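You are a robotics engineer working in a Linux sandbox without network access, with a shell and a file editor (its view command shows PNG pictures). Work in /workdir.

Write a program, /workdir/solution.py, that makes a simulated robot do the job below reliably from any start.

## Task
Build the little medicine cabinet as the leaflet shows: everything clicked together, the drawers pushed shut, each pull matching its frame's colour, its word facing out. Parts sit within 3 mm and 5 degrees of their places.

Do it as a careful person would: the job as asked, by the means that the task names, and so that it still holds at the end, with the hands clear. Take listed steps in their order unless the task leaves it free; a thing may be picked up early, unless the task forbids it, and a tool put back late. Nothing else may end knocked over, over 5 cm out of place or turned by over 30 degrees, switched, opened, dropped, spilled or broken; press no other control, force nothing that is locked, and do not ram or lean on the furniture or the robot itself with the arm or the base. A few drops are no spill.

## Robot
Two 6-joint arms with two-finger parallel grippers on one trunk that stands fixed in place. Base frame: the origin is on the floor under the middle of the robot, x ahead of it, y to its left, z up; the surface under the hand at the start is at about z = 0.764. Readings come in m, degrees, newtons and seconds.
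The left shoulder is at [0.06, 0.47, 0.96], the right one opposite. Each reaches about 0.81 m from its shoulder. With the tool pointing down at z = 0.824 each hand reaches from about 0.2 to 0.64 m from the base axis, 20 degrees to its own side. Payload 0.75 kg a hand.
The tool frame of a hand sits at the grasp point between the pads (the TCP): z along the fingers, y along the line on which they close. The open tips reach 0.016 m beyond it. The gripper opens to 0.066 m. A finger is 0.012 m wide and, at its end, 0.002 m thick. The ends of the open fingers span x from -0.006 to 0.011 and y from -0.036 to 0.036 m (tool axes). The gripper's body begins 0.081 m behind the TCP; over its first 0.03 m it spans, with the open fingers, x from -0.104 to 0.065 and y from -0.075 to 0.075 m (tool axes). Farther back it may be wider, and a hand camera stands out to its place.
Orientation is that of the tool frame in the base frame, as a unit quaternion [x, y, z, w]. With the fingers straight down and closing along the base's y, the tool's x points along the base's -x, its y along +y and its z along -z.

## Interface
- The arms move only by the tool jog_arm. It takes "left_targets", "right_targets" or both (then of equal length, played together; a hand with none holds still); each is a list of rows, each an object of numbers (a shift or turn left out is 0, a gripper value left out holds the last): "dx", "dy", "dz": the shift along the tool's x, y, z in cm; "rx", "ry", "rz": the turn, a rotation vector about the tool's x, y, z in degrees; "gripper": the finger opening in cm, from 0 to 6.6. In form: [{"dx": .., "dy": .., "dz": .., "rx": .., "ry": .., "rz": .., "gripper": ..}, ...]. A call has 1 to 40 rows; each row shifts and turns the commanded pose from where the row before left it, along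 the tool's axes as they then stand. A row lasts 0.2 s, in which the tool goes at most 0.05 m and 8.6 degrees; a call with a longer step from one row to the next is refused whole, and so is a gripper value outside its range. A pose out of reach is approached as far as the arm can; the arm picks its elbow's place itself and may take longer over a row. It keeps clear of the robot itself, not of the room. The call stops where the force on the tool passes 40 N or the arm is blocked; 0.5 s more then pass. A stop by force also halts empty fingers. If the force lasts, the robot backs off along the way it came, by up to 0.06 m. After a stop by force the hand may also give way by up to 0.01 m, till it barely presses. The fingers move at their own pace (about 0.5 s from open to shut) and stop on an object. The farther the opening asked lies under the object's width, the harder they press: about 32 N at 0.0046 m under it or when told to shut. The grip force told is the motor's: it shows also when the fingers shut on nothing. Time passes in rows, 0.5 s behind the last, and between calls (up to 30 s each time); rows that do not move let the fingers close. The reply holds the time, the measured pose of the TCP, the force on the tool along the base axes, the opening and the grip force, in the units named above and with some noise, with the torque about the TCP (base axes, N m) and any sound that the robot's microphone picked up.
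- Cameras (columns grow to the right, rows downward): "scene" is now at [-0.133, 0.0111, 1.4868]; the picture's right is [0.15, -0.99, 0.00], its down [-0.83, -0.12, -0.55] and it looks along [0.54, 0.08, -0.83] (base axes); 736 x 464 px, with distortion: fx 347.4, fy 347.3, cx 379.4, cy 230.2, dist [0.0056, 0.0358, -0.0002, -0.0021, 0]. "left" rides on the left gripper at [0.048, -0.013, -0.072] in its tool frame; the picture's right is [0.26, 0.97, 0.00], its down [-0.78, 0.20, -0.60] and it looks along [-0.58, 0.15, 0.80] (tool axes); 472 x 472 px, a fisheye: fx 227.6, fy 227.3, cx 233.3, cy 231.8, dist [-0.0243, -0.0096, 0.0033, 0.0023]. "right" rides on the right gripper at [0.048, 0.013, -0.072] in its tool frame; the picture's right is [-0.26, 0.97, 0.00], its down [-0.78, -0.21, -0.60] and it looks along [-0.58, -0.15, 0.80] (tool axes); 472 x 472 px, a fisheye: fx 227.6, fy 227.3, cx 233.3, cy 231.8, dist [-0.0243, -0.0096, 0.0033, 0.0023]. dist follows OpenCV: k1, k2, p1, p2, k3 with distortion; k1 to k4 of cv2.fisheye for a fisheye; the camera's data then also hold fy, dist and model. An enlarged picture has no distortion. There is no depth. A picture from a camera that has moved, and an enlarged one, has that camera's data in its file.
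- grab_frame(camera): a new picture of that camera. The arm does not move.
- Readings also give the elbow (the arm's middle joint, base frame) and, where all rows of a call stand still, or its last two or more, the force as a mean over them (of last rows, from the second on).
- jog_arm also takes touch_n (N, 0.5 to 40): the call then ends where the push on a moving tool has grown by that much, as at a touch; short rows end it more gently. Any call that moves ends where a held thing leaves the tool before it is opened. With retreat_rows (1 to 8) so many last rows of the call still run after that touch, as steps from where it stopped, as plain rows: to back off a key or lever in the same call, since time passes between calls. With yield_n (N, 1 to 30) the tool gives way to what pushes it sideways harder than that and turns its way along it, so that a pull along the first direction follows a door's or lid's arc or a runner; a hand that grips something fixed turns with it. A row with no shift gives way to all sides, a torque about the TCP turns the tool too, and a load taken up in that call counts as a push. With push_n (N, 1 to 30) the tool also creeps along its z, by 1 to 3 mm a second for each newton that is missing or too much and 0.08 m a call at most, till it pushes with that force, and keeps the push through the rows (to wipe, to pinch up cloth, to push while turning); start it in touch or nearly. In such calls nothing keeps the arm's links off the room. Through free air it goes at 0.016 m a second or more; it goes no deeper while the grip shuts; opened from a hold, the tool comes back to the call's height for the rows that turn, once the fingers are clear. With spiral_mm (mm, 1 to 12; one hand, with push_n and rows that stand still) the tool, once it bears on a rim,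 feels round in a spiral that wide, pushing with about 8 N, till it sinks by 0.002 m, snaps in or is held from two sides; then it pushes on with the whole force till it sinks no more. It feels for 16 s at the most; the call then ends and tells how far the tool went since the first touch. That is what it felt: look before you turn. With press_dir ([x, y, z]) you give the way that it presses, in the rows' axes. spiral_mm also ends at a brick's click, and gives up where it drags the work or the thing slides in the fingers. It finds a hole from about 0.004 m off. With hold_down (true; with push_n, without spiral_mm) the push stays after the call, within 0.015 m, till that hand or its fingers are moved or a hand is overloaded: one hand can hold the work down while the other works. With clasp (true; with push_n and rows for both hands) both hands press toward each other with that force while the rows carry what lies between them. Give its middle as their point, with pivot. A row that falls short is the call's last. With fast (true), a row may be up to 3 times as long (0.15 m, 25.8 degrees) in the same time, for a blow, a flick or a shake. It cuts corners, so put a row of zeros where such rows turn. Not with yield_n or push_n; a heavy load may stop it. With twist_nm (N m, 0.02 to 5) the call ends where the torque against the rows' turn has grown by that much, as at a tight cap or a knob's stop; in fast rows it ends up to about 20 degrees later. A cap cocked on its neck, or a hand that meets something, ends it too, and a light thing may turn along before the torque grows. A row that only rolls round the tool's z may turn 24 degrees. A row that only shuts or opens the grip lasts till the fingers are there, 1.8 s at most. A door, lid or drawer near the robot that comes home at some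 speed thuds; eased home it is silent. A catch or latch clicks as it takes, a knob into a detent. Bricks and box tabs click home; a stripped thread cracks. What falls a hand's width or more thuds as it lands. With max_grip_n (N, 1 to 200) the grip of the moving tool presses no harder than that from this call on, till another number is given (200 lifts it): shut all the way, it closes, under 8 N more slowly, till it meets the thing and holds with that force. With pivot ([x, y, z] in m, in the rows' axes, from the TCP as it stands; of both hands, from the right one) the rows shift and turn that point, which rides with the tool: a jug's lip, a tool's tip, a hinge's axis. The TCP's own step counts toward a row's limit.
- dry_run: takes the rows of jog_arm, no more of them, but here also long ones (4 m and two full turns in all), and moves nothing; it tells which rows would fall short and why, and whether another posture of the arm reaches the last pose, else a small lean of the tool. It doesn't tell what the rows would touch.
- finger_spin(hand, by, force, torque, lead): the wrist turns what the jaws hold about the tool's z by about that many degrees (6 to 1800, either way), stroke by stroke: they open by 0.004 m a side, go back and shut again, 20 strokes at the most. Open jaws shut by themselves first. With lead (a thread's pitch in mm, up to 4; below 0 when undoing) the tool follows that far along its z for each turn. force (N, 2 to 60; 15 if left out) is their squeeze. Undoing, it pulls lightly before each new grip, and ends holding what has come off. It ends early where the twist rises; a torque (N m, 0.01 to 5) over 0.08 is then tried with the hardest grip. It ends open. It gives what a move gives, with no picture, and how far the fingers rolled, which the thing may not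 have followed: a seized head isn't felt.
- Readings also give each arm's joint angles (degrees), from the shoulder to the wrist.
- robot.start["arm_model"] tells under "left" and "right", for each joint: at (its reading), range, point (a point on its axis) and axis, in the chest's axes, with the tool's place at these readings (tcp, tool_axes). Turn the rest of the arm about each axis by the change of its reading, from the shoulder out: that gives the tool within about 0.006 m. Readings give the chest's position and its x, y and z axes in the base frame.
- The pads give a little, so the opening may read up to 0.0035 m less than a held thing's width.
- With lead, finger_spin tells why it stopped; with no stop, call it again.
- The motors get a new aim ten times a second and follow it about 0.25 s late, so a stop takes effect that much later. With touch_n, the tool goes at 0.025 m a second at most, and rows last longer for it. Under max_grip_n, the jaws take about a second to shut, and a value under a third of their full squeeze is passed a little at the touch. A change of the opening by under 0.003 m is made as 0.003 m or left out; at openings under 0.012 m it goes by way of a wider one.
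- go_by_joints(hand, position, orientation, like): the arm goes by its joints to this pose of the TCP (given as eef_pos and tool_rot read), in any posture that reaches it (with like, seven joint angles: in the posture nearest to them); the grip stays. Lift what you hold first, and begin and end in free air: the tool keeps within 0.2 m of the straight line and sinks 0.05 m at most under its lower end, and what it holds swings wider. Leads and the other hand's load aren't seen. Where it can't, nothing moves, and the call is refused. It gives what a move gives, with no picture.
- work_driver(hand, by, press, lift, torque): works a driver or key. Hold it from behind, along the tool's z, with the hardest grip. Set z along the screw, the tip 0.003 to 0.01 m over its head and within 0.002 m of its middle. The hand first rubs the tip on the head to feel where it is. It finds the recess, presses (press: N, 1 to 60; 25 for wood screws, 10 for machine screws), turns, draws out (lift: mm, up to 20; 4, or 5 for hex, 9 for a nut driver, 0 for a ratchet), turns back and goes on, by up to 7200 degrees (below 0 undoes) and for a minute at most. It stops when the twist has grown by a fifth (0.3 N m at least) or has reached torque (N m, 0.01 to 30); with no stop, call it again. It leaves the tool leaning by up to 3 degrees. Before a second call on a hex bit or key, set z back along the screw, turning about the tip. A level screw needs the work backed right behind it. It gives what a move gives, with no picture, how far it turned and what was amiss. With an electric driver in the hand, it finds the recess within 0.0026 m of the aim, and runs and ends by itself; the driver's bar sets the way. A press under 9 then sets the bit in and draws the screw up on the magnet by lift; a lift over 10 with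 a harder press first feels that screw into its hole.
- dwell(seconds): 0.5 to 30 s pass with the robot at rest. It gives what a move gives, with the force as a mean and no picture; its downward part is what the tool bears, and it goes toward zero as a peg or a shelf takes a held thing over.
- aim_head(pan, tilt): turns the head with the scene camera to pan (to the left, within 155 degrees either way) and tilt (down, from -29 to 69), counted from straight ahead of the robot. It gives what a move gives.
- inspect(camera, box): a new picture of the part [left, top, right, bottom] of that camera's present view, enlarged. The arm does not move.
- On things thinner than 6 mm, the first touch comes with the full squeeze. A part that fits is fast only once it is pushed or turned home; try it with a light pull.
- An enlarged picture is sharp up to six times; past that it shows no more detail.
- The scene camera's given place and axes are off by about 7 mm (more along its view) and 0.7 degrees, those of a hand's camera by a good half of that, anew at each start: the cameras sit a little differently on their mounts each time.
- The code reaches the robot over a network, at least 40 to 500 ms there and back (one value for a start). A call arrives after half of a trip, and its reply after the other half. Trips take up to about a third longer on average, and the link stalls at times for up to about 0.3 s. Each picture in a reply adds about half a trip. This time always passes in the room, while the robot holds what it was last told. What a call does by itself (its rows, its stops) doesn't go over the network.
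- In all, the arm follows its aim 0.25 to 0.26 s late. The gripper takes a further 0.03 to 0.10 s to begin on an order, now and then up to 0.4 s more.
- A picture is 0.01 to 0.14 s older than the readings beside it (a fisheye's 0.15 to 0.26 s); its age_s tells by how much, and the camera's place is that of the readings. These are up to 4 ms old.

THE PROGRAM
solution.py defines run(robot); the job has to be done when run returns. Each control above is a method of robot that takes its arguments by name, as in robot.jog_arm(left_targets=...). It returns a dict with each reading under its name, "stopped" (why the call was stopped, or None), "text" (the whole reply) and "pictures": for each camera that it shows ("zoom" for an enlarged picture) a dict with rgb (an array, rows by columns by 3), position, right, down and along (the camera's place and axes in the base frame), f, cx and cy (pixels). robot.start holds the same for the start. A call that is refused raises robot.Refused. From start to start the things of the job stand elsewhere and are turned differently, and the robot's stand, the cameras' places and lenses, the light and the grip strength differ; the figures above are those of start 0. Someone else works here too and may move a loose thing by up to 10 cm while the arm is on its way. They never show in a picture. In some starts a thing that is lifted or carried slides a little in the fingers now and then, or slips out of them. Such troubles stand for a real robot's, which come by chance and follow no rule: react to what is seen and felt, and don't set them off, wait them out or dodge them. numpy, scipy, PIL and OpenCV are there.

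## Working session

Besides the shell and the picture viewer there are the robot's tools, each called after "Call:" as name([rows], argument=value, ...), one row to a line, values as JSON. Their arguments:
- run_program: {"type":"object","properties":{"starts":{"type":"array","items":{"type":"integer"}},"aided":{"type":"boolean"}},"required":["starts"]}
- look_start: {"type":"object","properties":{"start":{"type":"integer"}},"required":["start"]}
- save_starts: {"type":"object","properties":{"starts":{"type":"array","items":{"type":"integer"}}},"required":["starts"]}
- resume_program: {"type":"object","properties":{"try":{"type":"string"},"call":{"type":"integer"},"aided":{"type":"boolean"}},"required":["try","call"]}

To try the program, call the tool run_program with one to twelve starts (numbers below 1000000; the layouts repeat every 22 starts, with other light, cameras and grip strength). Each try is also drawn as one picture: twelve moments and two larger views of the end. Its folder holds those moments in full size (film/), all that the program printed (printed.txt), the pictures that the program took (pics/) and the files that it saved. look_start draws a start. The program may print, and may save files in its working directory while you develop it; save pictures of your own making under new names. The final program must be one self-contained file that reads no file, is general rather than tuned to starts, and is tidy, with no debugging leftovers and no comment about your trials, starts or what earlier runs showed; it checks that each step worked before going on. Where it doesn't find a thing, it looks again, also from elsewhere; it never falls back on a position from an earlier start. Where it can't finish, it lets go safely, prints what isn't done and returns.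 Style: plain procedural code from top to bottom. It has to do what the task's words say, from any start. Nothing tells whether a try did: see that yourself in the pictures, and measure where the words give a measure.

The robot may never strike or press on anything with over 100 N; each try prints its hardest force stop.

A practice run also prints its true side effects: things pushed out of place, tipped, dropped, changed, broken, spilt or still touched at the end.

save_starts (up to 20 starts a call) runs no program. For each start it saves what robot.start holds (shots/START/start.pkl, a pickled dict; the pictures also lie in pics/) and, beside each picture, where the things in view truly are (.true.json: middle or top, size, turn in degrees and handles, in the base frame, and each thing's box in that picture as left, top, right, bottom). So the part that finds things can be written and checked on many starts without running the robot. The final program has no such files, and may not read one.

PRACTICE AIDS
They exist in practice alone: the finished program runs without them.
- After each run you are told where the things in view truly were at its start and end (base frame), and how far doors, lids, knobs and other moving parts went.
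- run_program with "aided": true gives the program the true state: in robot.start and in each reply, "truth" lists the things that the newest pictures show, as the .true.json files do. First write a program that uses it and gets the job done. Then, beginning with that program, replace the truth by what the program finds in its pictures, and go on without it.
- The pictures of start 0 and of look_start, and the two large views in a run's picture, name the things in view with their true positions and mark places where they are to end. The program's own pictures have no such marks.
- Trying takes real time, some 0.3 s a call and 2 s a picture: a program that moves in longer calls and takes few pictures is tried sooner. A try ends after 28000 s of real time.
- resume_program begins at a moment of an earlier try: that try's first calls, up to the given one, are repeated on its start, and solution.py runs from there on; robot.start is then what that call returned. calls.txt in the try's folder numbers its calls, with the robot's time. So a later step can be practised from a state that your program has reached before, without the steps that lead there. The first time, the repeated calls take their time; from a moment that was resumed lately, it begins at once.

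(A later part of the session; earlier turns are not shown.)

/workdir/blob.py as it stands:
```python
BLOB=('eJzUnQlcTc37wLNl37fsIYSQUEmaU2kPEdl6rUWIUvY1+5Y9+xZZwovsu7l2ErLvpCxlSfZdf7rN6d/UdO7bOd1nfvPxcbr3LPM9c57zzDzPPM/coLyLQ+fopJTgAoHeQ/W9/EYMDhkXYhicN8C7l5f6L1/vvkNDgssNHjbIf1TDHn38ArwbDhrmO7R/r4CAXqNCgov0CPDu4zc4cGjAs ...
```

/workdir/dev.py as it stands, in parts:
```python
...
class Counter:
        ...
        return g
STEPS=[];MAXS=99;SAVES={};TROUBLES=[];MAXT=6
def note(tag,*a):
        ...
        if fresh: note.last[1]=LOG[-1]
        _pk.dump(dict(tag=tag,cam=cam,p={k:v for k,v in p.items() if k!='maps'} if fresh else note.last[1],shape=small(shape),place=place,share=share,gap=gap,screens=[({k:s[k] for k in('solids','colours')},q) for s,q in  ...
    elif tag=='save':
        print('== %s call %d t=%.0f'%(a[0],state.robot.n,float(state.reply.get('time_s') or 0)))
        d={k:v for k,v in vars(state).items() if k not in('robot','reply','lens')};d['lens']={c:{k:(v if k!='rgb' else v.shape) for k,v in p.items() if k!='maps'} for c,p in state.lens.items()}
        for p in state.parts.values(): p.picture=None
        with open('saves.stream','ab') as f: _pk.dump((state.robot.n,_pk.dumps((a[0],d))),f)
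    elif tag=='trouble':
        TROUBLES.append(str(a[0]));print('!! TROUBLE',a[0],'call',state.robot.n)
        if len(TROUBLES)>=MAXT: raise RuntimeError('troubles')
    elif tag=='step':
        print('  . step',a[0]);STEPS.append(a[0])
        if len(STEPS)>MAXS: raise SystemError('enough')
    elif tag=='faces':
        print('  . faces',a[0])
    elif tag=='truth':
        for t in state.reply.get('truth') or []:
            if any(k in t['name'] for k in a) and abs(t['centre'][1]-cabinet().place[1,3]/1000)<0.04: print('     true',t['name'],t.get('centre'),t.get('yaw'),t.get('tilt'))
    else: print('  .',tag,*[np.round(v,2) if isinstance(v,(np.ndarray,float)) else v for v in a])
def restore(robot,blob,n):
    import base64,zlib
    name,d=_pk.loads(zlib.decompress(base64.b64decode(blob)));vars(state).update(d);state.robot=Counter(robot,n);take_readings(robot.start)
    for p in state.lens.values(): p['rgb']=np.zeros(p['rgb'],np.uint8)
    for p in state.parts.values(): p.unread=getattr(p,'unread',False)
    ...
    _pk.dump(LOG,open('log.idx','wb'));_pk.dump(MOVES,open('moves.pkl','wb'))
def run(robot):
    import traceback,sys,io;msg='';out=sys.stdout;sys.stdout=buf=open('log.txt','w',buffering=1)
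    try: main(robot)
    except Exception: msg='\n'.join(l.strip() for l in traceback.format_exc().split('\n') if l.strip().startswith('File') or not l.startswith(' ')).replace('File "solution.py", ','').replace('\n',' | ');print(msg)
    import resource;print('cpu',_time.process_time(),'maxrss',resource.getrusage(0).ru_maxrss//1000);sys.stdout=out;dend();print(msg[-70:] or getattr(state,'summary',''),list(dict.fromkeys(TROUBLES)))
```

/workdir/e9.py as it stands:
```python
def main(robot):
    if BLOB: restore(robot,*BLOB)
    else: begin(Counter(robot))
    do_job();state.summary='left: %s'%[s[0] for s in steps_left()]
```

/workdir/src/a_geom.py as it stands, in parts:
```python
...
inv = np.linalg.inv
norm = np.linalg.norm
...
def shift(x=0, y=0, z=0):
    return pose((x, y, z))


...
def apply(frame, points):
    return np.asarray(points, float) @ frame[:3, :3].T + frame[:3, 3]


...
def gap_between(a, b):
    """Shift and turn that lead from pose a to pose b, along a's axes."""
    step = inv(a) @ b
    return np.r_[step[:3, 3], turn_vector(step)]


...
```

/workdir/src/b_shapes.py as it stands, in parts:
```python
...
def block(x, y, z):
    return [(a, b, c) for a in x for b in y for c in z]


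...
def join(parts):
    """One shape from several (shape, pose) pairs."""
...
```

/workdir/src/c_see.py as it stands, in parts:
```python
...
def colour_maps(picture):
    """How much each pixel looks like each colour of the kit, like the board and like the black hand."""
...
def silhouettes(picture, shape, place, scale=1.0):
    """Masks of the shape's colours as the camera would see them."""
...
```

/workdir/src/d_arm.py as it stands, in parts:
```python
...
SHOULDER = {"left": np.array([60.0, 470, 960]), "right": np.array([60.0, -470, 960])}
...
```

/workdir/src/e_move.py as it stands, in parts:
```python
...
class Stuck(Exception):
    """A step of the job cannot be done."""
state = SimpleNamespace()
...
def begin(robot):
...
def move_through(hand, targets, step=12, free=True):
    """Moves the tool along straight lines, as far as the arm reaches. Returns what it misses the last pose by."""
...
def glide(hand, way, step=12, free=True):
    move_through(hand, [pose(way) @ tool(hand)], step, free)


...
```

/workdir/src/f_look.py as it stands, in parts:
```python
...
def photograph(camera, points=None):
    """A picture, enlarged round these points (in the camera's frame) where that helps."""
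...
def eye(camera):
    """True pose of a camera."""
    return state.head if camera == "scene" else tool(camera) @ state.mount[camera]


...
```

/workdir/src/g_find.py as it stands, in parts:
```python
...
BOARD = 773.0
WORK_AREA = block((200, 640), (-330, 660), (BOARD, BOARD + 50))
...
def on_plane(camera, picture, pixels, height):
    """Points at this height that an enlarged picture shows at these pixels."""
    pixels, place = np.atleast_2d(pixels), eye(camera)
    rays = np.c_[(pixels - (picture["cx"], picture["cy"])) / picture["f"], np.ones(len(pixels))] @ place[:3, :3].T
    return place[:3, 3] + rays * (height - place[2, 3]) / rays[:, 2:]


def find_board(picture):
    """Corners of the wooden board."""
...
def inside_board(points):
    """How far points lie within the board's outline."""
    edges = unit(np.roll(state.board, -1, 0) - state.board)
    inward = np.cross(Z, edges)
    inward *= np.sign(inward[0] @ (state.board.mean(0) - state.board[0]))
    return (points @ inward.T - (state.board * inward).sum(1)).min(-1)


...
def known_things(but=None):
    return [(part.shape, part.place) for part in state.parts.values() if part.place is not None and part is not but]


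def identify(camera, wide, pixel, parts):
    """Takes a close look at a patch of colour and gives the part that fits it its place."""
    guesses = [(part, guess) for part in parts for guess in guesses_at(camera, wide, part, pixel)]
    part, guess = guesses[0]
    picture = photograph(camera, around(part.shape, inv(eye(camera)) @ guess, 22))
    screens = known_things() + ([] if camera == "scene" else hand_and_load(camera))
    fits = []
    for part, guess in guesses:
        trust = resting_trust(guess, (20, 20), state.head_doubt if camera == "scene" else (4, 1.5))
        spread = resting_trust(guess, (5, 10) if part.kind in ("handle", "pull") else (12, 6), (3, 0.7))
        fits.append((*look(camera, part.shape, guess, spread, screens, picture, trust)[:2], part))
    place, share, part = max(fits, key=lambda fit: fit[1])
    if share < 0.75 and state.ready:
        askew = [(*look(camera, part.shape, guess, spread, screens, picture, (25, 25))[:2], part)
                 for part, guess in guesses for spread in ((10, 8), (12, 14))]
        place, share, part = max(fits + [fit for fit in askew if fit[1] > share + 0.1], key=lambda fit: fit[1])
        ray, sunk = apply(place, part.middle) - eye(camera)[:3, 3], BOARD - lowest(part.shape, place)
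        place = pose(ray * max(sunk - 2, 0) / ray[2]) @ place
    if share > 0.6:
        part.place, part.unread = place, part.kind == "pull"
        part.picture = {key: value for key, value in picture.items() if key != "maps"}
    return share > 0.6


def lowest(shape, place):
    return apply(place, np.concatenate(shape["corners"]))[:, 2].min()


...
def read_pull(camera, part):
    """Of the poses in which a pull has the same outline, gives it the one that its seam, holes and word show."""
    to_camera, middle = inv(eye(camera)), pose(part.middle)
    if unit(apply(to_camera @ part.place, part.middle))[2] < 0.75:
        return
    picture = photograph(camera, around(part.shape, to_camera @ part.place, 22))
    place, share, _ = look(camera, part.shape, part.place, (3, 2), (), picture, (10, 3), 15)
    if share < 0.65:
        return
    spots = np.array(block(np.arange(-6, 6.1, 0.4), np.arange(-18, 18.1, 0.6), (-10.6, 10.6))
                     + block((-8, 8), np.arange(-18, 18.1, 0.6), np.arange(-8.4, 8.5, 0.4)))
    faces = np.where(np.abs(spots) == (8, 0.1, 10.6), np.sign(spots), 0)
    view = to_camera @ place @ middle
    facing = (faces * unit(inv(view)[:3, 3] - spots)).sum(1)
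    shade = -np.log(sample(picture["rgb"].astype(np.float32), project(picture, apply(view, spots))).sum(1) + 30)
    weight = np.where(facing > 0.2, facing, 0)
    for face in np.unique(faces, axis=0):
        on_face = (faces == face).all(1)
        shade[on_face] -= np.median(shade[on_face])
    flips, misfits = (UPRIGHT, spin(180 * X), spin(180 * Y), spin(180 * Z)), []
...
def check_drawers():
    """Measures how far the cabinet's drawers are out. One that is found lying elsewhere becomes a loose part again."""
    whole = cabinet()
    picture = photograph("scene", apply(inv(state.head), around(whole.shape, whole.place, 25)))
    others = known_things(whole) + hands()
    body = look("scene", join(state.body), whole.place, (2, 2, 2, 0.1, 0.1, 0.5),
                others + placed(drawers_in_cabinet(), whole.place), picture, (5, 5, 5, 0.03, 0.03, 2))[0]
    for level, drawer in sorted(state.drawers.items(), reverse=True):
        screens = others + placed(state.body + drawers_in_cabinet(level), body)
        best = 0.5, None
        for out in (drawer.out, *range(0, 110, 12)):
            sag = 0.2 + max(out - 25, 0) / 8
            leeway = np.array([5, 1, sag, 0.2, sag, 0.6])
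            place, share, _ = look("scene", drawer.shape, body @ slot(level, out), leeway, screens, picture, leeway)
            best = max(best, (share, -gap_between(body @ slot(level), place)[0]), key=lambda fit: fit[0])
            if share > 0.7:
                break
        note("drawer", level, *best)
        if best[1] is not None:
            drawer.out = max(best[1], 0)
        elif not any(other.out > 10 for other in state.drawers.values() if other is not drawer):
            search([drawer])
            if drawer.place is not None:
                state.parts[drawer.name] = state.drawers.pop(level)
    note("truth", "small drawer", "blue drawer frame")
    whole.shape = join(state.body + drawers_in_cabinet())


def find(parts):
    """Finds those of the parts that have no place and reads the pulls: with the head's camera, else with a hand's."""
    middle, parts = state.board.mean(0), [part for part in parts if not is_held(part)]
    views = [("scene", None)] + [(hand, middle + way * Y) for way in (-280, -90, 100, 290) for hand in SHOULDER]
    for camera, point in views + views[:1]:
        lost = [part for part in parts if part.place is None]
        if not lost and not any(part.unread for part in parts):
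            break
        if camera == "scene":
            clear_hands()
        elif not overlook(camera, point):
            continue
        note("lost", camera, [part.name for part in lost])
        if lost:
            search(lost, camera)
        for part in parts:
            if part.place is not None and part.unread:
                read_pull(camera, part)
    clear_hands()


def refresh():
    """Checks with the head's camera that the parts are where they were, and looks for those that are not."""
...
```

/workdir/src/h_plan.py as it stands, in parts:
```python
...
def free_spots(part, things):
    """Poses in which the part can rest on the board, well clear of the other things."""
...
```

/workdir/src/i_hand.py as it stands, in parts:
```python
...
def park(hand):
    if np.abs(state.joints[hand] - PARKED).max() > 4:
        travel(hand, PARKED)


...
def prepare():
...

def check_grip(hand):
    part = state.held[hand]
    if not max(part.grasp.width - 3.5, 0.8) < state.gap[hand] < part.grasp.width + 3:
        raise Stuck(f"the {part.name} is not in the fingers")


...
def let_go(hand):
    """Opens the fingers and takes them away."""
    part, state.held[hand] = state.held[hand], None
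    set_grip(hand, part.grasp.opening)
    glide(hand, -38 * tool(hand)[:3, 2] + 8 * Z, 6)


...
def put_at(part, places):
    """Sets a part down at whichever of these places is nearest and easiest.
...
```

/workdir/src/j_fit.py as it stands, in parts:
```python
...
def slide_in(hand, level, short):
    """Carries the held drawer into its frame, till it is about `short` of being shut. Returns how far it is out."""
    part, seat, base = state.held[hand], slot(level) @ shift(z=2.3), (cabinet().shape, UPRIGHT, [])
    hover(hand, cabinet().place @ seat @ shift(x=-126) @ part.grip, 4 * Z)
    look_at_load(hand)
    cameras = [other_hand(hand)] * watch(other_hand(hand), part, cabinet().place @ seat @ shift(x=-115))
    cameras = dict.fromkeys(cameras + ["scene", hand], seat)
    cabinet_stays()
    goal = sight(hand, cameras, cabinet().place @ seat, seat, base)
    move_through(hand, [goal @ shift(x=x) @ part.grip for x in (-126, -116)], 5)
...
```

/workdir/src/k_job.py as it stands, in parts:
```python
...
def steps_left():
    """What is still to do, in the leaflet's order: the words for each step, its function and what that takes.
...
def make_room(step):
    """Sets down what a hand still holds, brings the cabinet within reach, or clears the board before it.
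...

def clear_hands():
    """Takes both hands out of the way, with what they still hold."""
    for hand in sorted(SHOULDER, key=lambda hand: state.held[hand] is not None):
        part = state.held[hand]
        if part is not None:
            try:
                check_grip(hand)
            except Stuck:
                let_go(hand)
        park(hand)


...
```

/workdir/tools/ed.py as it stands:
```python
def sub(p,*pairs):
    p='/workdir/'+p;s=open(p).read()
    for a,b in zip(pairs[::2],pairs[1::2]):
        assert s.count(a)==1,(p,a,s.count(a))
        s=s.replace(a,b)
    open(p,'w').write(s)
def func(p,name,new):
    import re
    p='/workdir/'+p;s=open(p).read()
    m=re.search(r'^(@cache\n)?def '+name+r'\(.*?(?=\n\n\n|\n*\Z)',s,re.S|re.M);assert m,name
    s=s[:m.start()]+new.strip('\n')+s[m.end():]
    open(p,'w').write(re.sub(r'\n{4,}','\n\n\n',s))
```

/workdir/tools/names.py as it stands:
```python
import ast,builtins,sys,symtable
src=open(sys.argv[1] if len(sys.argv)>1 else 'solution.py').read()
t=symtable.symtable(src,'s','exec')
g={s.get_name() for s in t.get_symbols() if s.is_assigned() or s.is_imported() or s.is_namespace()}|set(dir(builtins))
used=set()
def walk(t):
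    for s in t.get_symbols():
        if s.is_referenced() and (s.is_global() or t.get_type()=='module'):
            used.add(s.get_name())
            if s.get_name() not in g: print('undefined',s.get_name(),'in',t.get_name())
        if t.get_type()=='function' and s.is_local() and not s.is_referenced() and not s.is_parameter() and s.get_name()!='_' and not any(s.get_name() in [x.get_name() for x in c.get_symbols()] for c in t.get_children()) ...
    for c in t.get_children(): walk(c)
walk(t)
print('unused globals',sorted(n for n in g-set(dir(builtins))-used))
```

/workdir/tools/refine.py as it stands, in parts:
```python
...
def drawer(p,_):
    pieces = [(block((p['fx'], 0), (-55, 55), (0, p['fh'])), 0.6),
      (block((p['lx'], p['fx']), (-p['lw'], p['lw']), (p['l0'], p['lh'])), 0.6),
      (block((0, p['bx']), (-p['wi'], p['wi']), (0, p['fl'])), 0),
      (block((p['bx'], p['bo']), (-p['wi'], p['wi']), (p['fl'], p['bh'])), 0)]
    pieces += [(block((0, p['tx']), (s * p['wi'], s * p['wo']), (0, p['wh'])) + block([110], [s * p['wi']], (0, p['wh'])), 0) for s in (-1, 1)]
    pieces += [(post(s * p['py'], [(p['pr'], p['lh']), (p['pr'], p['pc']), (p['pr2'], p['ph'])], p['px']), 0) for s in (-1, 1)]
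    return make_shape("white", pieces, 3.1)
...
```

```bash
cd /workdir; grep -B16 "FOUND yellow pull True" runs/034_start25/log.txt | cut -c1-120;  grep -B18 "FOUND green pull True" runs/034_start25/log.txt | grep "green" | cut -c1-120; grep -n "def fit_shape" -A62 src/c_see.py
```

```text
  ~left yellow #239 0.48 [-13.1 -37.8 -37.2  20.7  -6.9  20.3]
  ~left yellow #240 0.25 [  1.5  10.4  -5.6  -4.1 -22.7   4.7]
  ~left yellow #241 0.52 [ -8.6   1.2 -33.8  -6.1  -2.6  -9. ]
  ~left yellow #242 0.54 [ -1.9   5.9   4.1  -4.   20.7 -14.1]
  ~left yellow #243 0.56 [ -2.5   3.3   4.5 -22.1  23.3  -3.7]
  ~left yellow #244 0.39 [-11.5 -28.3  21.1   3.8 -24.1   3.9]
  ~left yellow #245 0.35 [-11.8 -29.2  22.2   3.7 -25.5   3.3]
  ~left yellow #246 0.24 [-27.2   6.4 -11.1   7.7  12.6  -8.3]
  ~left yellow #247 0.32 [  6.5  -2.8 -26.3  -3.   29.    5.7]
  ~left yellow #248 0.12 [ 5.2 -7.5  0.3  0.1 -0.   2.2]
  ~left yellow #249 0.45 [ -2.9   6.9 -17.4 -14.3   2.1  -0.2]
  ~left yellow #250 0.85 [-7.  -0.  -6.4 -0.1 -0.4  0.1]
  ~left yellow #251 0.95 [  4.7  -0.1   9.    0.  -23.4  -0. ]
FOUND second drawer False [-0.  1. -0.  0.  1. -0.]
FOUND third drawer False [-1.  1.  0. -0.  1. -0.]
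  ~left yellow #252 0.33 [ 2.1  2.4  0.   0.3  1.5 -0.1]
FOUND yellow pull True [  15. -186.  450.  -98.  -99.  -44.]
  ~right green #164 0.61 [-19.5  -5.8 -20.   -5.6   8.2 -13.4]
  ~right green #165 0.62 [-18.4  -5.1 -18.   -5.8   8.3 -13.4]
  ~right green #166 0.19 [-6.4  5.9  3.  11.8 -8.7  1. ]
  ~right green #167 0.15 [-1.8  7.2 -2.5 11.6 -6.8  0.1]
  ~right green #168 0.00 [-0.  0.  0. -0.  0. -0.]
  ~right green #169 0.00 [-0.  0.  0. -0.  0. -0.]
  ~right green #170 0.00 [ 0.  0.  0. -0. -0. -0.]
  ~right green #171 0.27 [-3.6  2.6 -3.1  4.6 -2.8  2.8]
  ~right green #177 0.52 [-1.2 -2.8 -4.3 -0.8  1.2 -0.7]
FOUND green pull True [ -6. -13.   2.  61.  70.  78.]
158:def fit_shape(picture, shape, guess, spread, screens=(), trust=None):
159-    """Pose of a shape in the camera's frame from its edges.
160-
161-    spread: how far the guess may be off, as (mm, degrees) or per axis of the shape.
162-    Returns the pose, the share of its edges that were found, and the error's covariance.
163-    """
164-    spread = np.repeat(spread, 6 // len(spread)).astype(float)
165-    middle = pose(middle_of(shape))
166-    place, share, hessian = guess, 0.0, np.diag(spread ** -2)
167-    scale = picture["f"] / max(norm((guess @ middle)[:3, 3]), 60)
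168-    size = norm(np.ptp(np.concatenate(shape["corners"]), axis=0)) / 2
169-    width = (spread[:3].max() + np.radians(spread[3:].max()) * size * 0.5) * scale
170-    prior = np.diag((spread if trust is None else np.repeat(trust, 6 // len(trust))) ** -2.0)
171-    random = np.random.default_rng(0)
172-    for stage in (1, 0.4, 0.15, 0, 0):
173-        reach = int(np.clip(2 * stage * width, 7, 110))
174-        found = edge_evidence(picture, shape, place, screens, reach)
175-        if found is None:
176-            return guess, 0.0, np.diag(spread ** 2)
177-        slopes, evidence, clear, _, against = found
178-        offsets = np.arange(-reach, reach + 1)
179-        drift = gap_between(guess @ middle, place @ middle)
180-        rows = np.arange(len(slopes))
181-        steps = np.zeros((1, 6))
182-        blur = max(stage * width / 6, 1.0)
183-        if stage * width > 2:
184-            table = cv2.GaussianBlur(cv2.dilate(evidence - 0.5 * against, np.ones((1, 2 * int(blur / 2) + 1), np.uint8)),
185-                                     (2 * int(2 * blur) + 1, 1), blur / 1.5)
186-            tries = random.normal(size=(2500, 6)) * spread * stage * random.uniform(0.2, 1, (2500, 1))
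187-            columns = np.clip(np.rint(tries @ slopes.T).astype(int), -reach, reach) + reach
188-            for index in np.argsort(-table[rows, columns].sum(1))[:150]:
189-                if len(steps) < 10 and np.abs((steps - tries[index]) @ slopes.T).mean(1).min() > 0.8 * blur:
190-                    steps = np.r_[steps, tries[index:index + 1]]
191-        best = None
192-        for step in steps:
193-            for sigma in np.geomspace(1.5 * blur, max(blur / 3, 1.0), 7):
194-                expected = slopes @ step
195-                weight = evidence * np.exp(-0.5 * ((offsets - expected[:, None]) / sigma) ** 2)
196-                total = weight.sum(1)
197-                target = (weight @ offsets) / np.maximum(total, 1e-9)
198-                weighted = slopes.T * (total / (total + 0.3)) / (4 + sigma ** 2 + (sigma - 1) ** 2 * len(rows) / 30)
199-                matrix = weighted @ slopes + prior
200-                step = step + np.linalg.solve(matrix, 1.5 * weighted @ (target - expected) - prior @ (drift + step))
201-            columns = np.clip(np.rint(slopes @ step).astype(int), -reach, reach) + reach
202-            score = (weight.max(1) - against[rows, columns]).sum() - 2 * (drift + step) @ prior @ (drift + step)
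203-            if best is None or score > best[0]:
204-                best = score, step, matrix, weight.max(1)
205-        _, step, hessian, support = best
206-        place = place @ middle @ pose(step[:3], turn(step[3:])) @ inv(middle)
207-        share = (support > 0.2).sum() / max(clear.sum(), 0.35 * len(clear))
208-    return place, share, inv(hessian)
209-
210-
211-def silhouettes(picture, shape, place, scale=1.0):
212-    """Masks of the shape's colours as the camera would see them."""
213-    height, width = picture["rgb"].shape[:2]
214-    labels = np.zeros((round(height * scale), round(width * scale)), np.uint8)
215-    names = sorted(set(shape["colours"]))
216-    pieces = [(apply(place, corners), colour) for corners, colour in zip(shape["corners"], shape["colours"])]
217-    for corners, colour in sorted(pieces, key=lambda piece: -norm(piece[0].mean(0))):
218-        if corners[:, 2].min() > 5:
219-            pixels = np.clip(project(picture, corners) * scale, -3000, 3000)
220-            cv2.fillConvexPoly(labels, cv2.convexHull(np.int32(pixels * 8)), names.index(colour) + 1, shift=3)
```

```bash
cd /workdir; python3 - <<'E'
import sys;sys.path.insert(0,'tools')
from ed import *
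func('src/g_find.py','search','''
def unexplained(camera, picture, colour):
    """Where a picture has a colour that none of the known parts accounts for."""
    patches = colour_maps(picture)[colour]
    for shape, place in known_things():
        for name, mask in silhouettes(picture, shape, inv(eye(camera)) @ place).items():
            if colour in (name, "white"):
                patches = patches * (1 - cv2.dilate(mask, np.ones((5, 5), np.uint8)))
    return patches


def search(parts, camera="scene"):
    """Looks for parts on all of the board that a camera sees. Those that are not found get no place."""
    for part in parts:
        part.place = None
    if camera == "scene":
        wide = photograph(camera, apply(inv(state.head), WORK_AREA))
        state.board = find_board(wide)
    else:
        wide = photograph(camera, np.array(block((-80, 80), (-80, 80), [100])))
    height, width = wide["rgb"].shape[:2]
    points = on_plane(camera, wide, np.argwhere(np.ones((height, width)))[:, ::-1], BOARD + 12).reshape(height, width, 3)
    near, per_mm = inside_board(points), wide["f"] / norm(points[height // 2, width // 2] - eye(camera)[:3, 3])
    for kinds, radius, margin in ((("frame",), 35, 20), (("drawer", "top"), 35, 0), (("handle",), 8, 60), (("pull",), 6, 60)):
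        for colour in sorted({part.shape["colours"][0] for part in parts if part.kind in kinds}):
            wanted = [part for part in parts if part.kind in kinds and part.shape["colours"][0] == colour]
            untried = np.float32(near > -margin)
            for _ in range(len(wanted) + 4):
                blurred = cv2.GaussianBlur(unexplained(camera, wide, colour) * untried, (0, 0), radius * per_mm)
                _, strength, _, pixel = cv2.minMaxLoc(blurred)
                missing = {part.kind: part for part in wanted[::-1] if part.place is None}
                if not missing or strength < 0.2:
                    break
                if not identify(camera, wide, pixel, missing.values()):
                    cv2.circle(untried, pixel, int(1.5 * radius * per_mm + 5), 0, -1)
''')
sub('src/g_find.py','''    if share > 0.6:
        part.place, part.unread = place, part.kind == "pull"
        part.picture = {key: value for key, value in picture.items() if key != "maps"}
    return share > 0.6
''','''    colour = part.shape["colours"][0]
    outline = silhouettes(wide, part.shape, inv(eye(camera)) @ place)[colour]
    filled = (unexplained(camera, wide, colour) * outline).sum() / (outline.sum() + 1)
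    note("filled", part.name, share, filled)
    if share < (0.6 if camera == "scene" else 0.75) or filled < 0.35:
        return False
    part.place, part.unread = place, part.kind == "pull"
    part.picture = {key: value for key, value in picture.items() if key != "maps"}
    return True
''','''            search([drawer])
''','''            drawer.place = None
            find([drawer])
''')
sub('src/i_hand.py','''    if share < 0.65:
        raise Stuck(f"the {part.name} is not where it was")
''','''    if share < 0.65:
        park(hand)
        part.place = None
        raise Stuck(f"the {part.name} is not where it was")
''')
func('src/i_hand.py','check_grip','''
def grips(hand):
    """Whether the fingers are as far apart as the part that they should hold is wide."""
    width = state.held[hand].grasp.width
    return max(width - 3.5, 0.8) < state.gap[hand] < width + 3


def check_grip(hand):
    if not grips(hand):
        raise Stuck(f"the {state.held[hand].name} is not in the fingers")
''')
sub('src/j_fit.py','''    except Stuck:
        move_through(hand, [goal @ shift(x=-126)''','''    except Stuck:
        if not grips(hand):
            return -gap_between(goal, part.place)[0]
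        move_through(hand, [goal @ shift(x=-126)''',
'''    """Carries the held drawer into its frame, till it is about `short` of being shut. Returns how far it is out."""''',
'''    """Carries the held drawer into its frame, till it is about `short` of being shut or slips. Returns how far it is out."""''')
func('src/k_job.py','clear_hands','''
def clear_hands():
    """Takes both hands out of the way, with what they still hold."""
    for hand in sorted(SHOULDER, key=lambda hand: state.held[hand] is not None):
        if state.held[hand] is not None and not grips(hand):
            let_go(hand)
        park(hand)
''')
func('src/k_job.py','do_job','''
def leave_off():
    """Puts down what the hands still hold, takes them away and tells what is not done."""
    for part in list(state.held.values()):
        if part is not None:
            with suppress(Exception):
                put_at(part, free_spots(part, known_things(part)))
    for hand, part in list(state.held.items()):
        if part is not None:
            with suppress(Exception):
                glide(hand, (BOARD + 2 - lowest(part.shape, part.place)) * Z, 4)
            with suppress(Exception):
                let_go(hand)
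    with suppress(Exception):
        clear_hands()
    print("Not done:", "; ".join([words for words, _, _ in steps_left()] or ["the last check of the cabinet"]))


def run(robot):
    begin(robot)
    troubles = []
    for _ in range(70):
        if troubles.count(len(state.parts)) >= 8:
            break
        try:
            if not state.ready:
                prepare()
            clear_hands()
            refresh()
            note("save", "refreshed")
            if not steps_left():
                print("The cabinet is built and its drawers are shut.")
                return
            words, step, what = steps_left()[0]
            note("step", words)
            if not make_room(step):
                step(what)
        except Exception as trouble:
            print(f"Starting the step again: {trouble}")
            note("trouble", trouble)
            troubles.append(len(state.parts))
    leave_off()
''')
s=open('dev.py').read()
s=s.replace("def run(robot):\n    import traceback","real_run=run\ndef run(robot):\n    import traceback")
s=s.replace("TROUBLES.append(str(a[0]));print('!! TROUBLE',a[0],'call',state.robot.n)","TROUBLES.append(str(a[0]));print('!! TROUBLE',a[0],'call',state.robot.n)\n        if not isinstance(a[0],Stuck): import traceback;print(traceback.format_exc())")
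s=s.replace("raise SystemError('enough')","raise Enough('enough')").replace("raise RuntimeError('troubles')","raise Enough('troubles')").replace("STEPS=[];","class Enough(BaseException): pass\nSTEPS=[];").replace("except Exception: msg=","except (Exception,Enough): msg=").replace('MAXT=6','MAXT=14')
open('dev.py','w').write(s)
open('e9.py','w').write('''def main(robot):
    global begin
    if BLOB:
        restore(robot,*BLOB);begin=lambda robot:None
    real_run(Counter(robot));state.summary='left: %s'%[s[0] for s in steps_left()]
''')
E
cat src/c_see.py | sed -n 1,157p | grep -n "def \|note(" ; grep -n "def colour_maps" -A24 src/c_see.py; python3 tools/res.py; ./mk.sh blob.py e9.py; python3 tools/names.py | grep -v "unused local"
```

```text
4:def camera_pose(picture):
9:def project(picture, points):
30:def sample(image, pixels):
36:def first_hit(solids, eye, points):
50:def visible_edges(shape, place, screens=()):
74:def ramp(values, low, high):
78:def colour_maps(picture):
99:def tones(rgb):
105:def edge_evidence(picture, shape, place, screens, reach):
78:def colour_maps(picture):
79-    """How much each pixel looks like each colour of the kit, like the board and like the black hand."""
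80-    if "maps" not in picture:
81-        rgb = cv2.GaussianBlur(picture["rgb"].astype(np.float32), (0, 0), 0.8)
82-        logs = np.log(rgb + 5)
83-        a, b = logs[..., 0] - logs[..., 1], logs[..., 2] - logs[..., 1]
84-        bright = rgb.max(2)
85-        grey = ramp(np.abs(a), 0.3, 0.15) * ramp(np.abs(b), 0.35, 0.2)
86-        blue = ramp(b - a, 0.25, 0.5) * ramp(b, 0.1, 0.3)
87-        picture["maps"] = {
88-            "blue": blue,
89-            "green": ramp(a, -0.15, -0.4) * ramp(b, -0.15, -0.35),
90-            "yellow": ramp(b, -0.7, -1.0) * ramp(a, -0.15, 0) * ramp(a, 0.6, 0.45),
91-            "red": ramp(a, 0.45, 0.8) * ramp(b, 0.45, 0.25),
92-            "white": ramp(a - b, 0.42, 0.28) * ramp(b, 0.45, 0.25) * ramp(a, -0.4, -0.2) * ramp(bright, 45, 70),
93-            "wood": ramp(a - b, 0.25, 0.35) * ramp(b, -0.9, -0.7) * ramp(a, -0.05, 0.03) * ramp(a, 0.5, 0.4),
94-            "black": grey * ramp(bright, 65, 50) * (1 - blue),
95-            "smooth": rgb}
96-    return picture["maps"]
97-
98-
99-def tones(rgb):
100-    """Brightness and hue on a scale that does not change with the light."""
101-    logs = np.log(rgb + 5)
102-    return np.concatenate([np.log(rgb.mean(-1, keepdims=True) + 20), 0.5 * (logs[..., ::2] - logs[..., 1:2])], -1)
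unused globals ['SAVES', 'tpose', 'tr']
```

```bash
cd /workdir; ls; cat mk.sh; wc -l src/*.py dev.py solution.py; cat blob.py | head -c 300; echo; cat e9.py; ls runs | tail -15; df -h /workdir | tail -1
```

```text
__pycache__
blob.py
dev.py
dev_old.py
e1.py
e10.py
e11.py
e12.py
e13.py
e14.py
e2.py
e3.py
e4.py
e5.py
e6.py
e7.py
e8.py
e9.py
mk.sh
one.py
out
pics
runs
shots
solution.py
src
src_old
start0
tools
xlib.py
#!/bin/bash
cd /workdir; cat $(ls src/*.py | grep -v z_) dev.py "$@" > solution.py; python3 -m py_compile solution.py
    70 src/a_geom.py
   140 src/b_shapes.py
   248 src/c_see.py
    53 src/d_arm.py
   203 src/e_move.py
   109 src/f_look.py
   319 src/g_find.py
   229 src/h_plan.py
   206 src/i_hand.py
   201 src/j_fit.py
   225 src/k_job.py
    67 dev.py
  2076 solution.py
  4146 total
BLOB=None

def main(robot):
    global begin
    if BLOB:
        restore(robot,*BLOB);begin=lambda robot:None
    real_run(Counter(robot));state.summary='left: %s'%[s[0] for s in steps_left()]
030_start25
030_start26
030_start27
030_start28
030_start30
030_start31
030_start32
030_start34
030_start35
030_start36
030_start37
031_start25
032_start25
033_start25
034_start25
/dev/vda        252G  2.4G   79G   3% /
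```

```bash
cd /workdir; cat dev.py; cat src/k_job.py
```

```text
import pickle as _pk,time as _time
np.set_printoptions(precision=2,suppress=True,linewidth=170)
LOG=[];MOVES=[];VERB=True
def extra(r=None):
    r=r or state.reply
    return ' | '.join(l for l in r['text'].split('\n') if not l.startswith(('stops so far','time_s','left_','right_','chest','head pan','left joints allow','right joints allow')))
def tr(name): return [t for t in state.reply.get('truth') or [] if name in t['name']]
def tpose(t):
    c=np.array(t['centre'])*1000;n=t['name'];R=turn([0,0,t['yaw']+90])
    if 'pull' in n:
        return pose(c,R)@(spin([0,-90,0]) if t['tilt']>45 else np.eye(4))@shift(0,0,-10.5)
    off={'frame':(0,0,28 if 'blue' in n else 27.5),'top':(0,0,-5.5),'drawer':(-43.5,0,-21),'handle':(0,0,-21)}[n.split()[-1]]
    return pose(c,R)@pose(off)
class Counter:
    def __init__(s,robot,n=0): s.r=robot;s.n=n;s.start=robot.start;s.Refused=robot.Refused
    def __getattr__(s,k):
        f=getattr(s.r,k)
        def g(**a): s.n+=1;return f(**a)
        return g
class Enough(BaseException): pass
STEPS=[];MAXS=99;SAVES={};TROUBLES=[];MAXT=14
def note(tag,*a):
    if tag=='move':
        h=a[0];r=state.reply
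        MOVES.append(dict(h=h,aims=np.array(a[2]),q=state.joints[h].copy(),F=state.force[h].copy(),T=np.array(r[h+'_torque']),gap=state.gap[h],held=state.held[h] is not None,n=state.robot.n,t=r.get('time_s'),x=extra()))
        if extra().strip(): print('  ! call %d'%state.robot.n,extra()[:200])
    elif tag in('look','mount'):
        cam,p,shape,place,share,gap=a[:6]
        if VERB: print('  ~%s %s #%d %.2f'%(cam,'/'.join(sorted(set(shape['colours']))),len(LOG),share),np.round(gap,1))
        if not hasattr(note,'last'): note.last=[None,0];note.f=open('log.stream','wb')
        fresh=note.last[0] is not p['rgb'];note.last[0]=p['rgb']
        small=lambda s:{k:(v.astype(np.float32) if k=='edges' else v) for k,v in s.items() if k in('solids','colours','edges','corners')}
        LOG.append(note.f.tell())
        if fresh: note.last[1]=LOG[-1]
        _pk.dump(dict(tag=tag,cam=cam,p={k:v for k,v in p.items() if k!='maps'} if fresh else note.last[1],shape=small(shape),place=place,share=share,gap=gap,screens=[({k:s[k] for k in('solids','colours')},q) for s,q in (a[6] if len(a)>6 else ())],truth=state.reply.get('truth'),t=state.reply.get('time_s'),eye=eye(cam)),note.f);note.f.flush()
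    elif tag=='save':
        print('== %s call %d t=%.0f'%(a[0],state.robot.n,float(state.reply.get('time_s') or 0)))
        d={k:v for k,v in vars(state).items() if k not in('robot','reply','lens')};d['lens']={c:{k:(v if k!='rgb' else v.shape) for k,v in p.items() if k!='maps'} for c,p in state.lens.items()}
        for p in state.parts.values(): p.picture=None
        with open('saves.stream','ab') as f: _pk.dump((state.robot.n,_pk.dumps((a[0],d))),f)
    elif tag=='trouble':
        TROUBLES.append(str(a[0]));print('!! TROUBLE',a[0],'call',state.robot.n)
        if not isinstance(a[0],Stuck): import traceback;print(traceback.format_exc())
        if len(TROUBLES)>=MAXT: raise Enough('troubles')
    elif tag=='step':
        print('  . step',a[0]);STEPS.append(a[0])
        if len(STEPS)>MAXS: raise Enough('enough')
    elif tag=='faces':
        print('  . faces',a[0])
    elif tag=='truth':
        for t in state.reply.get('truth') or []:
            if any(k in t['name'] for k in a) and abs(t['centre'][1]-cabinet().place[1,3]/1000)<0.04: print('     true',t['name'],t.get('centre'),t.get('yaw'),t.get('tilt'))
    else: print('  .',tag,*[np.round(v,2) if isinstance(v,(np.ndarray,float)) else v for v in a])
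def restore(robot,blob,n):
    import base64,zlib
    name,d=_pk.loads(zlib.decompress(base64.b64decode(blob)));vars(state).update(d);state.robot=Counter(robot,n);take_readings(robot.start)
    for p in state.lens.values(): p['rgb']=np.zeros(p['rgb'],np.uint8)
    for p in state.parts.values(): p.unread=getattr(p,'unread',False)
def dend():
    _pk.dump(LOG,open('log.idx','wb'));_pk.dump(MOVES,open('moves.pkl','wb'))
real_run=run
def run(robot):
    import traceback,sys,io;msg='';out=sys.stdout;sys.stdout=buf=open('log.txt','w',buffering=1)
    try: main(robot)
    except (Exception,Enough): msg='\n'.join(l.strip() for l in traceback.format_exc().split('\n') if l.strip().startswith('File') or not l.startswith(' ')).replace('File "solution.py", ','').replace('\n',' | ');print(msg)
    import resource;print('cpu',_time.process_time(),'maxrss',resource.getrusage(0).ru_maxrss//1000);sys.stdout=out;dend();print(msg[-70:] or getattr(state,'summary',''),list(dict.fromkeys(TROUBLES)))


# ---------------------------------------------------------------- the leaflet's steps

STACK = {"green frame": 50, "yellow frame": 100, "top": 100, "handle": 102.5}
PULL_SEAT = shift(-14, 0, 3.5)
# Where the fingertips press on a part, and from how far above they come.
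PRESSED_AT = {"frame": ((0, 0, -46.5), 60), "top": ((0, 0, 2.5), 30), "handle": ((0, 0, 41.4), 20), "pull": ((0, 0, 21.2), 20)}


def loose(name):
    if state.parts[name].place is None:
        raise Stuck(f"the {name} is not found")
    return state.parts[name]


def way_to_press(part):
    """A pull is pressed a little towards the cabinet, which keeps its drawer shut."""
    return unit(0.2 * (part.kind == "pull") * cabinet().place[:3, 0] - Z)


def press_from_above(part):
    """Presses with the fingertips on a part that stands on its seat, till it snaps in."""
    spot, back = PRESSED_AT[part.kind]
    hand, target = fingertip_pose(apply(part.place, spot), -Z, back)
    if hand is None:
        raise Stuck(f"no hand reaches the {part.name} to press on it")
    hover(hand, target, (back + 15) * Z, 0)
    cabinet_stays()
    small = part.kind in ("handle", "pull")
    if small:
        place, share, _ = look(hand, part.shape, part.place, (4, 2), known_things(part) + hand_and_load(hand), None, (10, 2), 12)
        target = pose((place - part.place)[:3, 3] * (share > 0.6)) @ target
    follow(hand, straight_path(hand, state.joints[hand], above(hand, target, 7), 8))
    if small:
        line_up(hand, target, shift(z=16), 1)
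    lower(hand, (tool(hand) - target)[2, 3] + 3)
    note("touched", (tool(hand) - target)[:3, 3], state.force[hand])
    press(hand, way_to_press(part))
    glide(hand, 12 * Z, 1.5, free=False)
    glide(hand, back * Z)


def click_on(part, seats, base):
    """Brings a part onto one of its seats on the cabinet and presses till it is heard to click. Returns that seat."""
    hand, goal = fetch(part, [SimpleNamespace(seat=seat, place=cabinet().place @ seat, way_out=35 * Z, cost=0) for seat in seats])
    drop_in(hand, goal.seat, base)
    if part.kind in ("handle", "pull"):
        press(hand, way_to_press(part))
    let_go(hand)
    for _ in range(2):
        part.place = shift(z=1.5) @ cabinet().place @ goal.seat
        if not state.snapped:
            press_from_above(part)
    note("truth", part.kind, "blue drawer frame")
    if not state.snapped:
        part.unread = part.kind == "pull"
        raise Stuck(f"the {part.name} did not click in")
    del state.parts[part.name]
    return goal.seat


def stack_on(name):
    """Clicks a frame, the top or the handle onto the cabinet."""
    part = loose(name)
    seats = [shift(z=STACK[name]) @ spin(yaw * Z) for yaw in (0, 180) if yaw == 0 or part.kind != "frame"]
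    seat = click_on(part, seats, (cabinet().shape, UPRIGHT, []))
    state.body.append((part.shape, seat))
    cabinet().shape = join(state.body)
    cabinet().grasps = [SimpleNamespace(**{**vars(grasp), "pose": seat @ grasp.pose}) for grasp in part.grasps]


def drawer_goals(level):
    """Where the hand may let a drawer go. One that is left far out tips, unless the board is close below it."""
    place = cabinet().place
    return [SimpleNamespace(place=place @ slot(level, short), way_out=(short - 126) * place[:3, 0], cost=short / 30, short=short)
            for short in (34, 44, 54, 66, 80) if short < 60 or level == 0]


def put_in_drawer(level):
    """Puts a drawer into a frame, rather one from the crowded right. One that has its pull goes into that pull's frame."""
    drawers = [part for part in state.parts.values() if part.kind == "drawer" and part.place is not None]
    drawers = [part for part in drawers if part.level == level] or [part for part in drawers if part.level is None]
    if not drawers:
        raise Stuck("no drawer is found")
    part = min(drawers, key=lambda part: min(plan(part, drawer_goals(level))[0], 99) + part.place[1, 3] / 30)
    hand, goal = fetch(part, drawer_goals(level))
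    part.out = slide_in(hand, level, goal.short)
    state.drawers[level] = state.parts.pop(part.name)
    cabinet().shape = join(state.body + drawers_in_cabinet())
    let_go(hand)


def push_shut(level):
    """Pushes a drawer in by its front or its pull, as far as the hand can."""
    drawer, inward = state.drawers[level], cabinet().place[:3, 0]
    out, spot = drawer.out, (-3.3, 0, 26) if drawer.level is None else (-22, 0, 17)
    for left in (0, 0.3 * out, 0.6 * out):
        drawer.out = left
        cabinet().shape = join(state.body + drawers_in_cabinet())
        hand, target = fingertip_pose(apply(cabinet().place @ slot(level, left), spot), inward, out - left + 12)
        if hand is not None:
            break
    drawer.out = out
    cabinet().shape = join(state.body + drawers_in_cabinet())
    if hand is None:
        raise Stuck(f"no hand reaches the {drawer.name} to push it shut")
    start = pose((left - out - 12) * inward) @ target
    hover(hand, start, 30 * Z - 5 * inward, 0)
    cabinet_stays()
    move_through(hand, [start], 6)
    move_through(hand, [pose(-4 * inward) @ target], 4, free=False)
    move_through(hand, [pose(2 * inward) @ target], 0.7, free=False)
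    note("pushed", (tool(hand) - target)[:3, 3], state.force[hand])
    drawer.out, drawer.pushes = left, drawer.pushes + 1
    glide(hand, -6 * inward, 0.5, free=False)
    glide(hand, -15 * inward + 20 * Z)


def fit_pull(level):
    """Clicks the pull of a frame's colour onto the ledge of its drawer."""
    part, drawer = loose(COLOURS[level] + " pull"), state.drawers[level]
    seat = slot(level, drawer.out)
    click_on(part, [seat @ PULL_SEAT], (drawer.shape, seat, state.body + drawers_in_cabinet(level)))
    drawer.shape, drawer.level = join([(drawer.shape, UPRIGHT), (part.shape, PULL_SEAT)]), level
    cabinet().shape = join(state.body + drawers_in_cabinet())


def steps_left():
    """What is still to do, in the leaflet's order: the words for each step, its function and what that takes.

    Work on one drawer shakes the others, so all are pushed right home at the end, the upper ones first.
    """
    steps = [(f"click the {name} on", stack_on, name) for name in STACK if name in state.parts]
    pushes = [(f"push the drawer in the {colour} frame shut", push_shut, level) for level, colour in enumerate(COLOURS)]
    for level, colour in enumerate(COLOURS):
        bare = colour + " pull" in state.parts
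        if level not in state.drawers:
            steps.append((f"put a drawer into the {colour} frame", put_in_drawer, level))
        if level not in state.drawers or state.drawers[level].out > (3 if bare else 8):
            steps.append(pushes[level])
        if bare:
            steps.append((f"click the {colour} pull on", fit_pull, level))
    return steps + [pushes[level] for level, drawer in sorted(state.drawers.items(), reverse=True)
                    if drawer.out > min(1.2 + 0.3 * drawer.pushes, 2.6) and pushes[level] not in steps]


# ---------------------------------------------------------------- keeping the work in order

def within_reach(place):
    """Whether the hands can do all steps on a cabinet that stands here."""
    return 432 < place[0, 3] < 525 and 20 < place[1, 3] < 310 and abs(heading(place)) < 12


def make_room(step):
    """Sets down what a hand still holds, brings the cabinet within reach, or clears the board before it.

    Returns whether something had to be moved.
    """
    whole = cabinet()
    others = [part for part in state.parts.values() if part is not whole and part.place is not None]
    for part in others:
        if is_held(part):
            put_at(part, free_spots(part, known_things(part) + [(ELBOW_ROOM, whole.place)]))
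            return True
    if is_held(whole) or (step is not push_shut and not within_reach(whole.place)):
        put_at(whole, [spot for spot in free_spots(whole, known_things(whole))
                       if all(within_reach(shift(k, k) @ spot) for k in (-12, 12))])
        return True
    for part in others:
        if step is not stack_on and room_for(part.shape, part.place, [(ELBOW_ROOM, whole.place)]) < 0:
            put_at(part, free_spots(part, known_things(part) + [(ELBOW_ROOM, whole.place)]))
            return True
    return False


def clear_hands():
    """Takes both hands out of the way, with what they still hold."""
    for hand in sorted(SHOULDER, key=lambda hand: state.held[hand] is not None):
        if state.held[hand] is not None and not grips(hand):
            let_go(hand)
        park(hand)


def leave_off():
    """Puts down what the hands still hold, takes them away and tells what is not done."""
    for part in list(state.held.values()):
        if part is not None:
            with suppress(Exception):
                put_at(part, free_spots(part, known_things(part)))
    for hand, part in list(state.held.items()):
        if part is not None:
            with suppress(Exception):
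                glide(hand, (BOARD + 2 - lowest(part.shape, part.place)) * Z, 4)
            with suppress(Exception):
                let_go(hand)
    with suppress(Exception):
        clear_hands()
    print("Not done:", "; ".join([words for words, _, _ in steps_left()] or ["the last check of the cabinet"]))


def run(robot):
    begin(robot)
    troubles = []
    for _ in range(70):
        if troubles.count(len(state.parts)) >= 8:
            break
        try:
            if not state.ready:
                prepare()
            clear_hands()
            refresh()
            note("save", "refreshed")
            if not steps_left():
                print("The cabinet is built and its drawers are shut.")
                return
            words, step, what = steps_left()[0]
            note("step", words)
            if not make_room(step):
                step(what)
        except Exception as trouble:
            print(f"Starting the step again: {trouble}")
            note("trouble", trouble)
            troubles.append(len(state.parts))
    leave_off()
```

```bash
cd /workdir; python3 tools/res.py; ./mk.sh blob.py e9.py; python3 tools/names.py
```

```text
unused local angles post
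unused local probes make_shape
unused local outline finger_shape
unused local side finger_shape
unused local side hand_shape
unused local line edge_evidence
unused local here jacobian
unused local ahead turn_joint
unused local scores guesses_at
unused local kinds search
unused local middle find
unused local heights travel
unused local level travel
unused local inward travel
unused local grasps route_for
unused local points sight
unused local offset run_up
unused local place drawer_goals
unused local name restore
unused local io run
unused local buf run
unused globals ['SAVES', 'tpose', 'tr']
```

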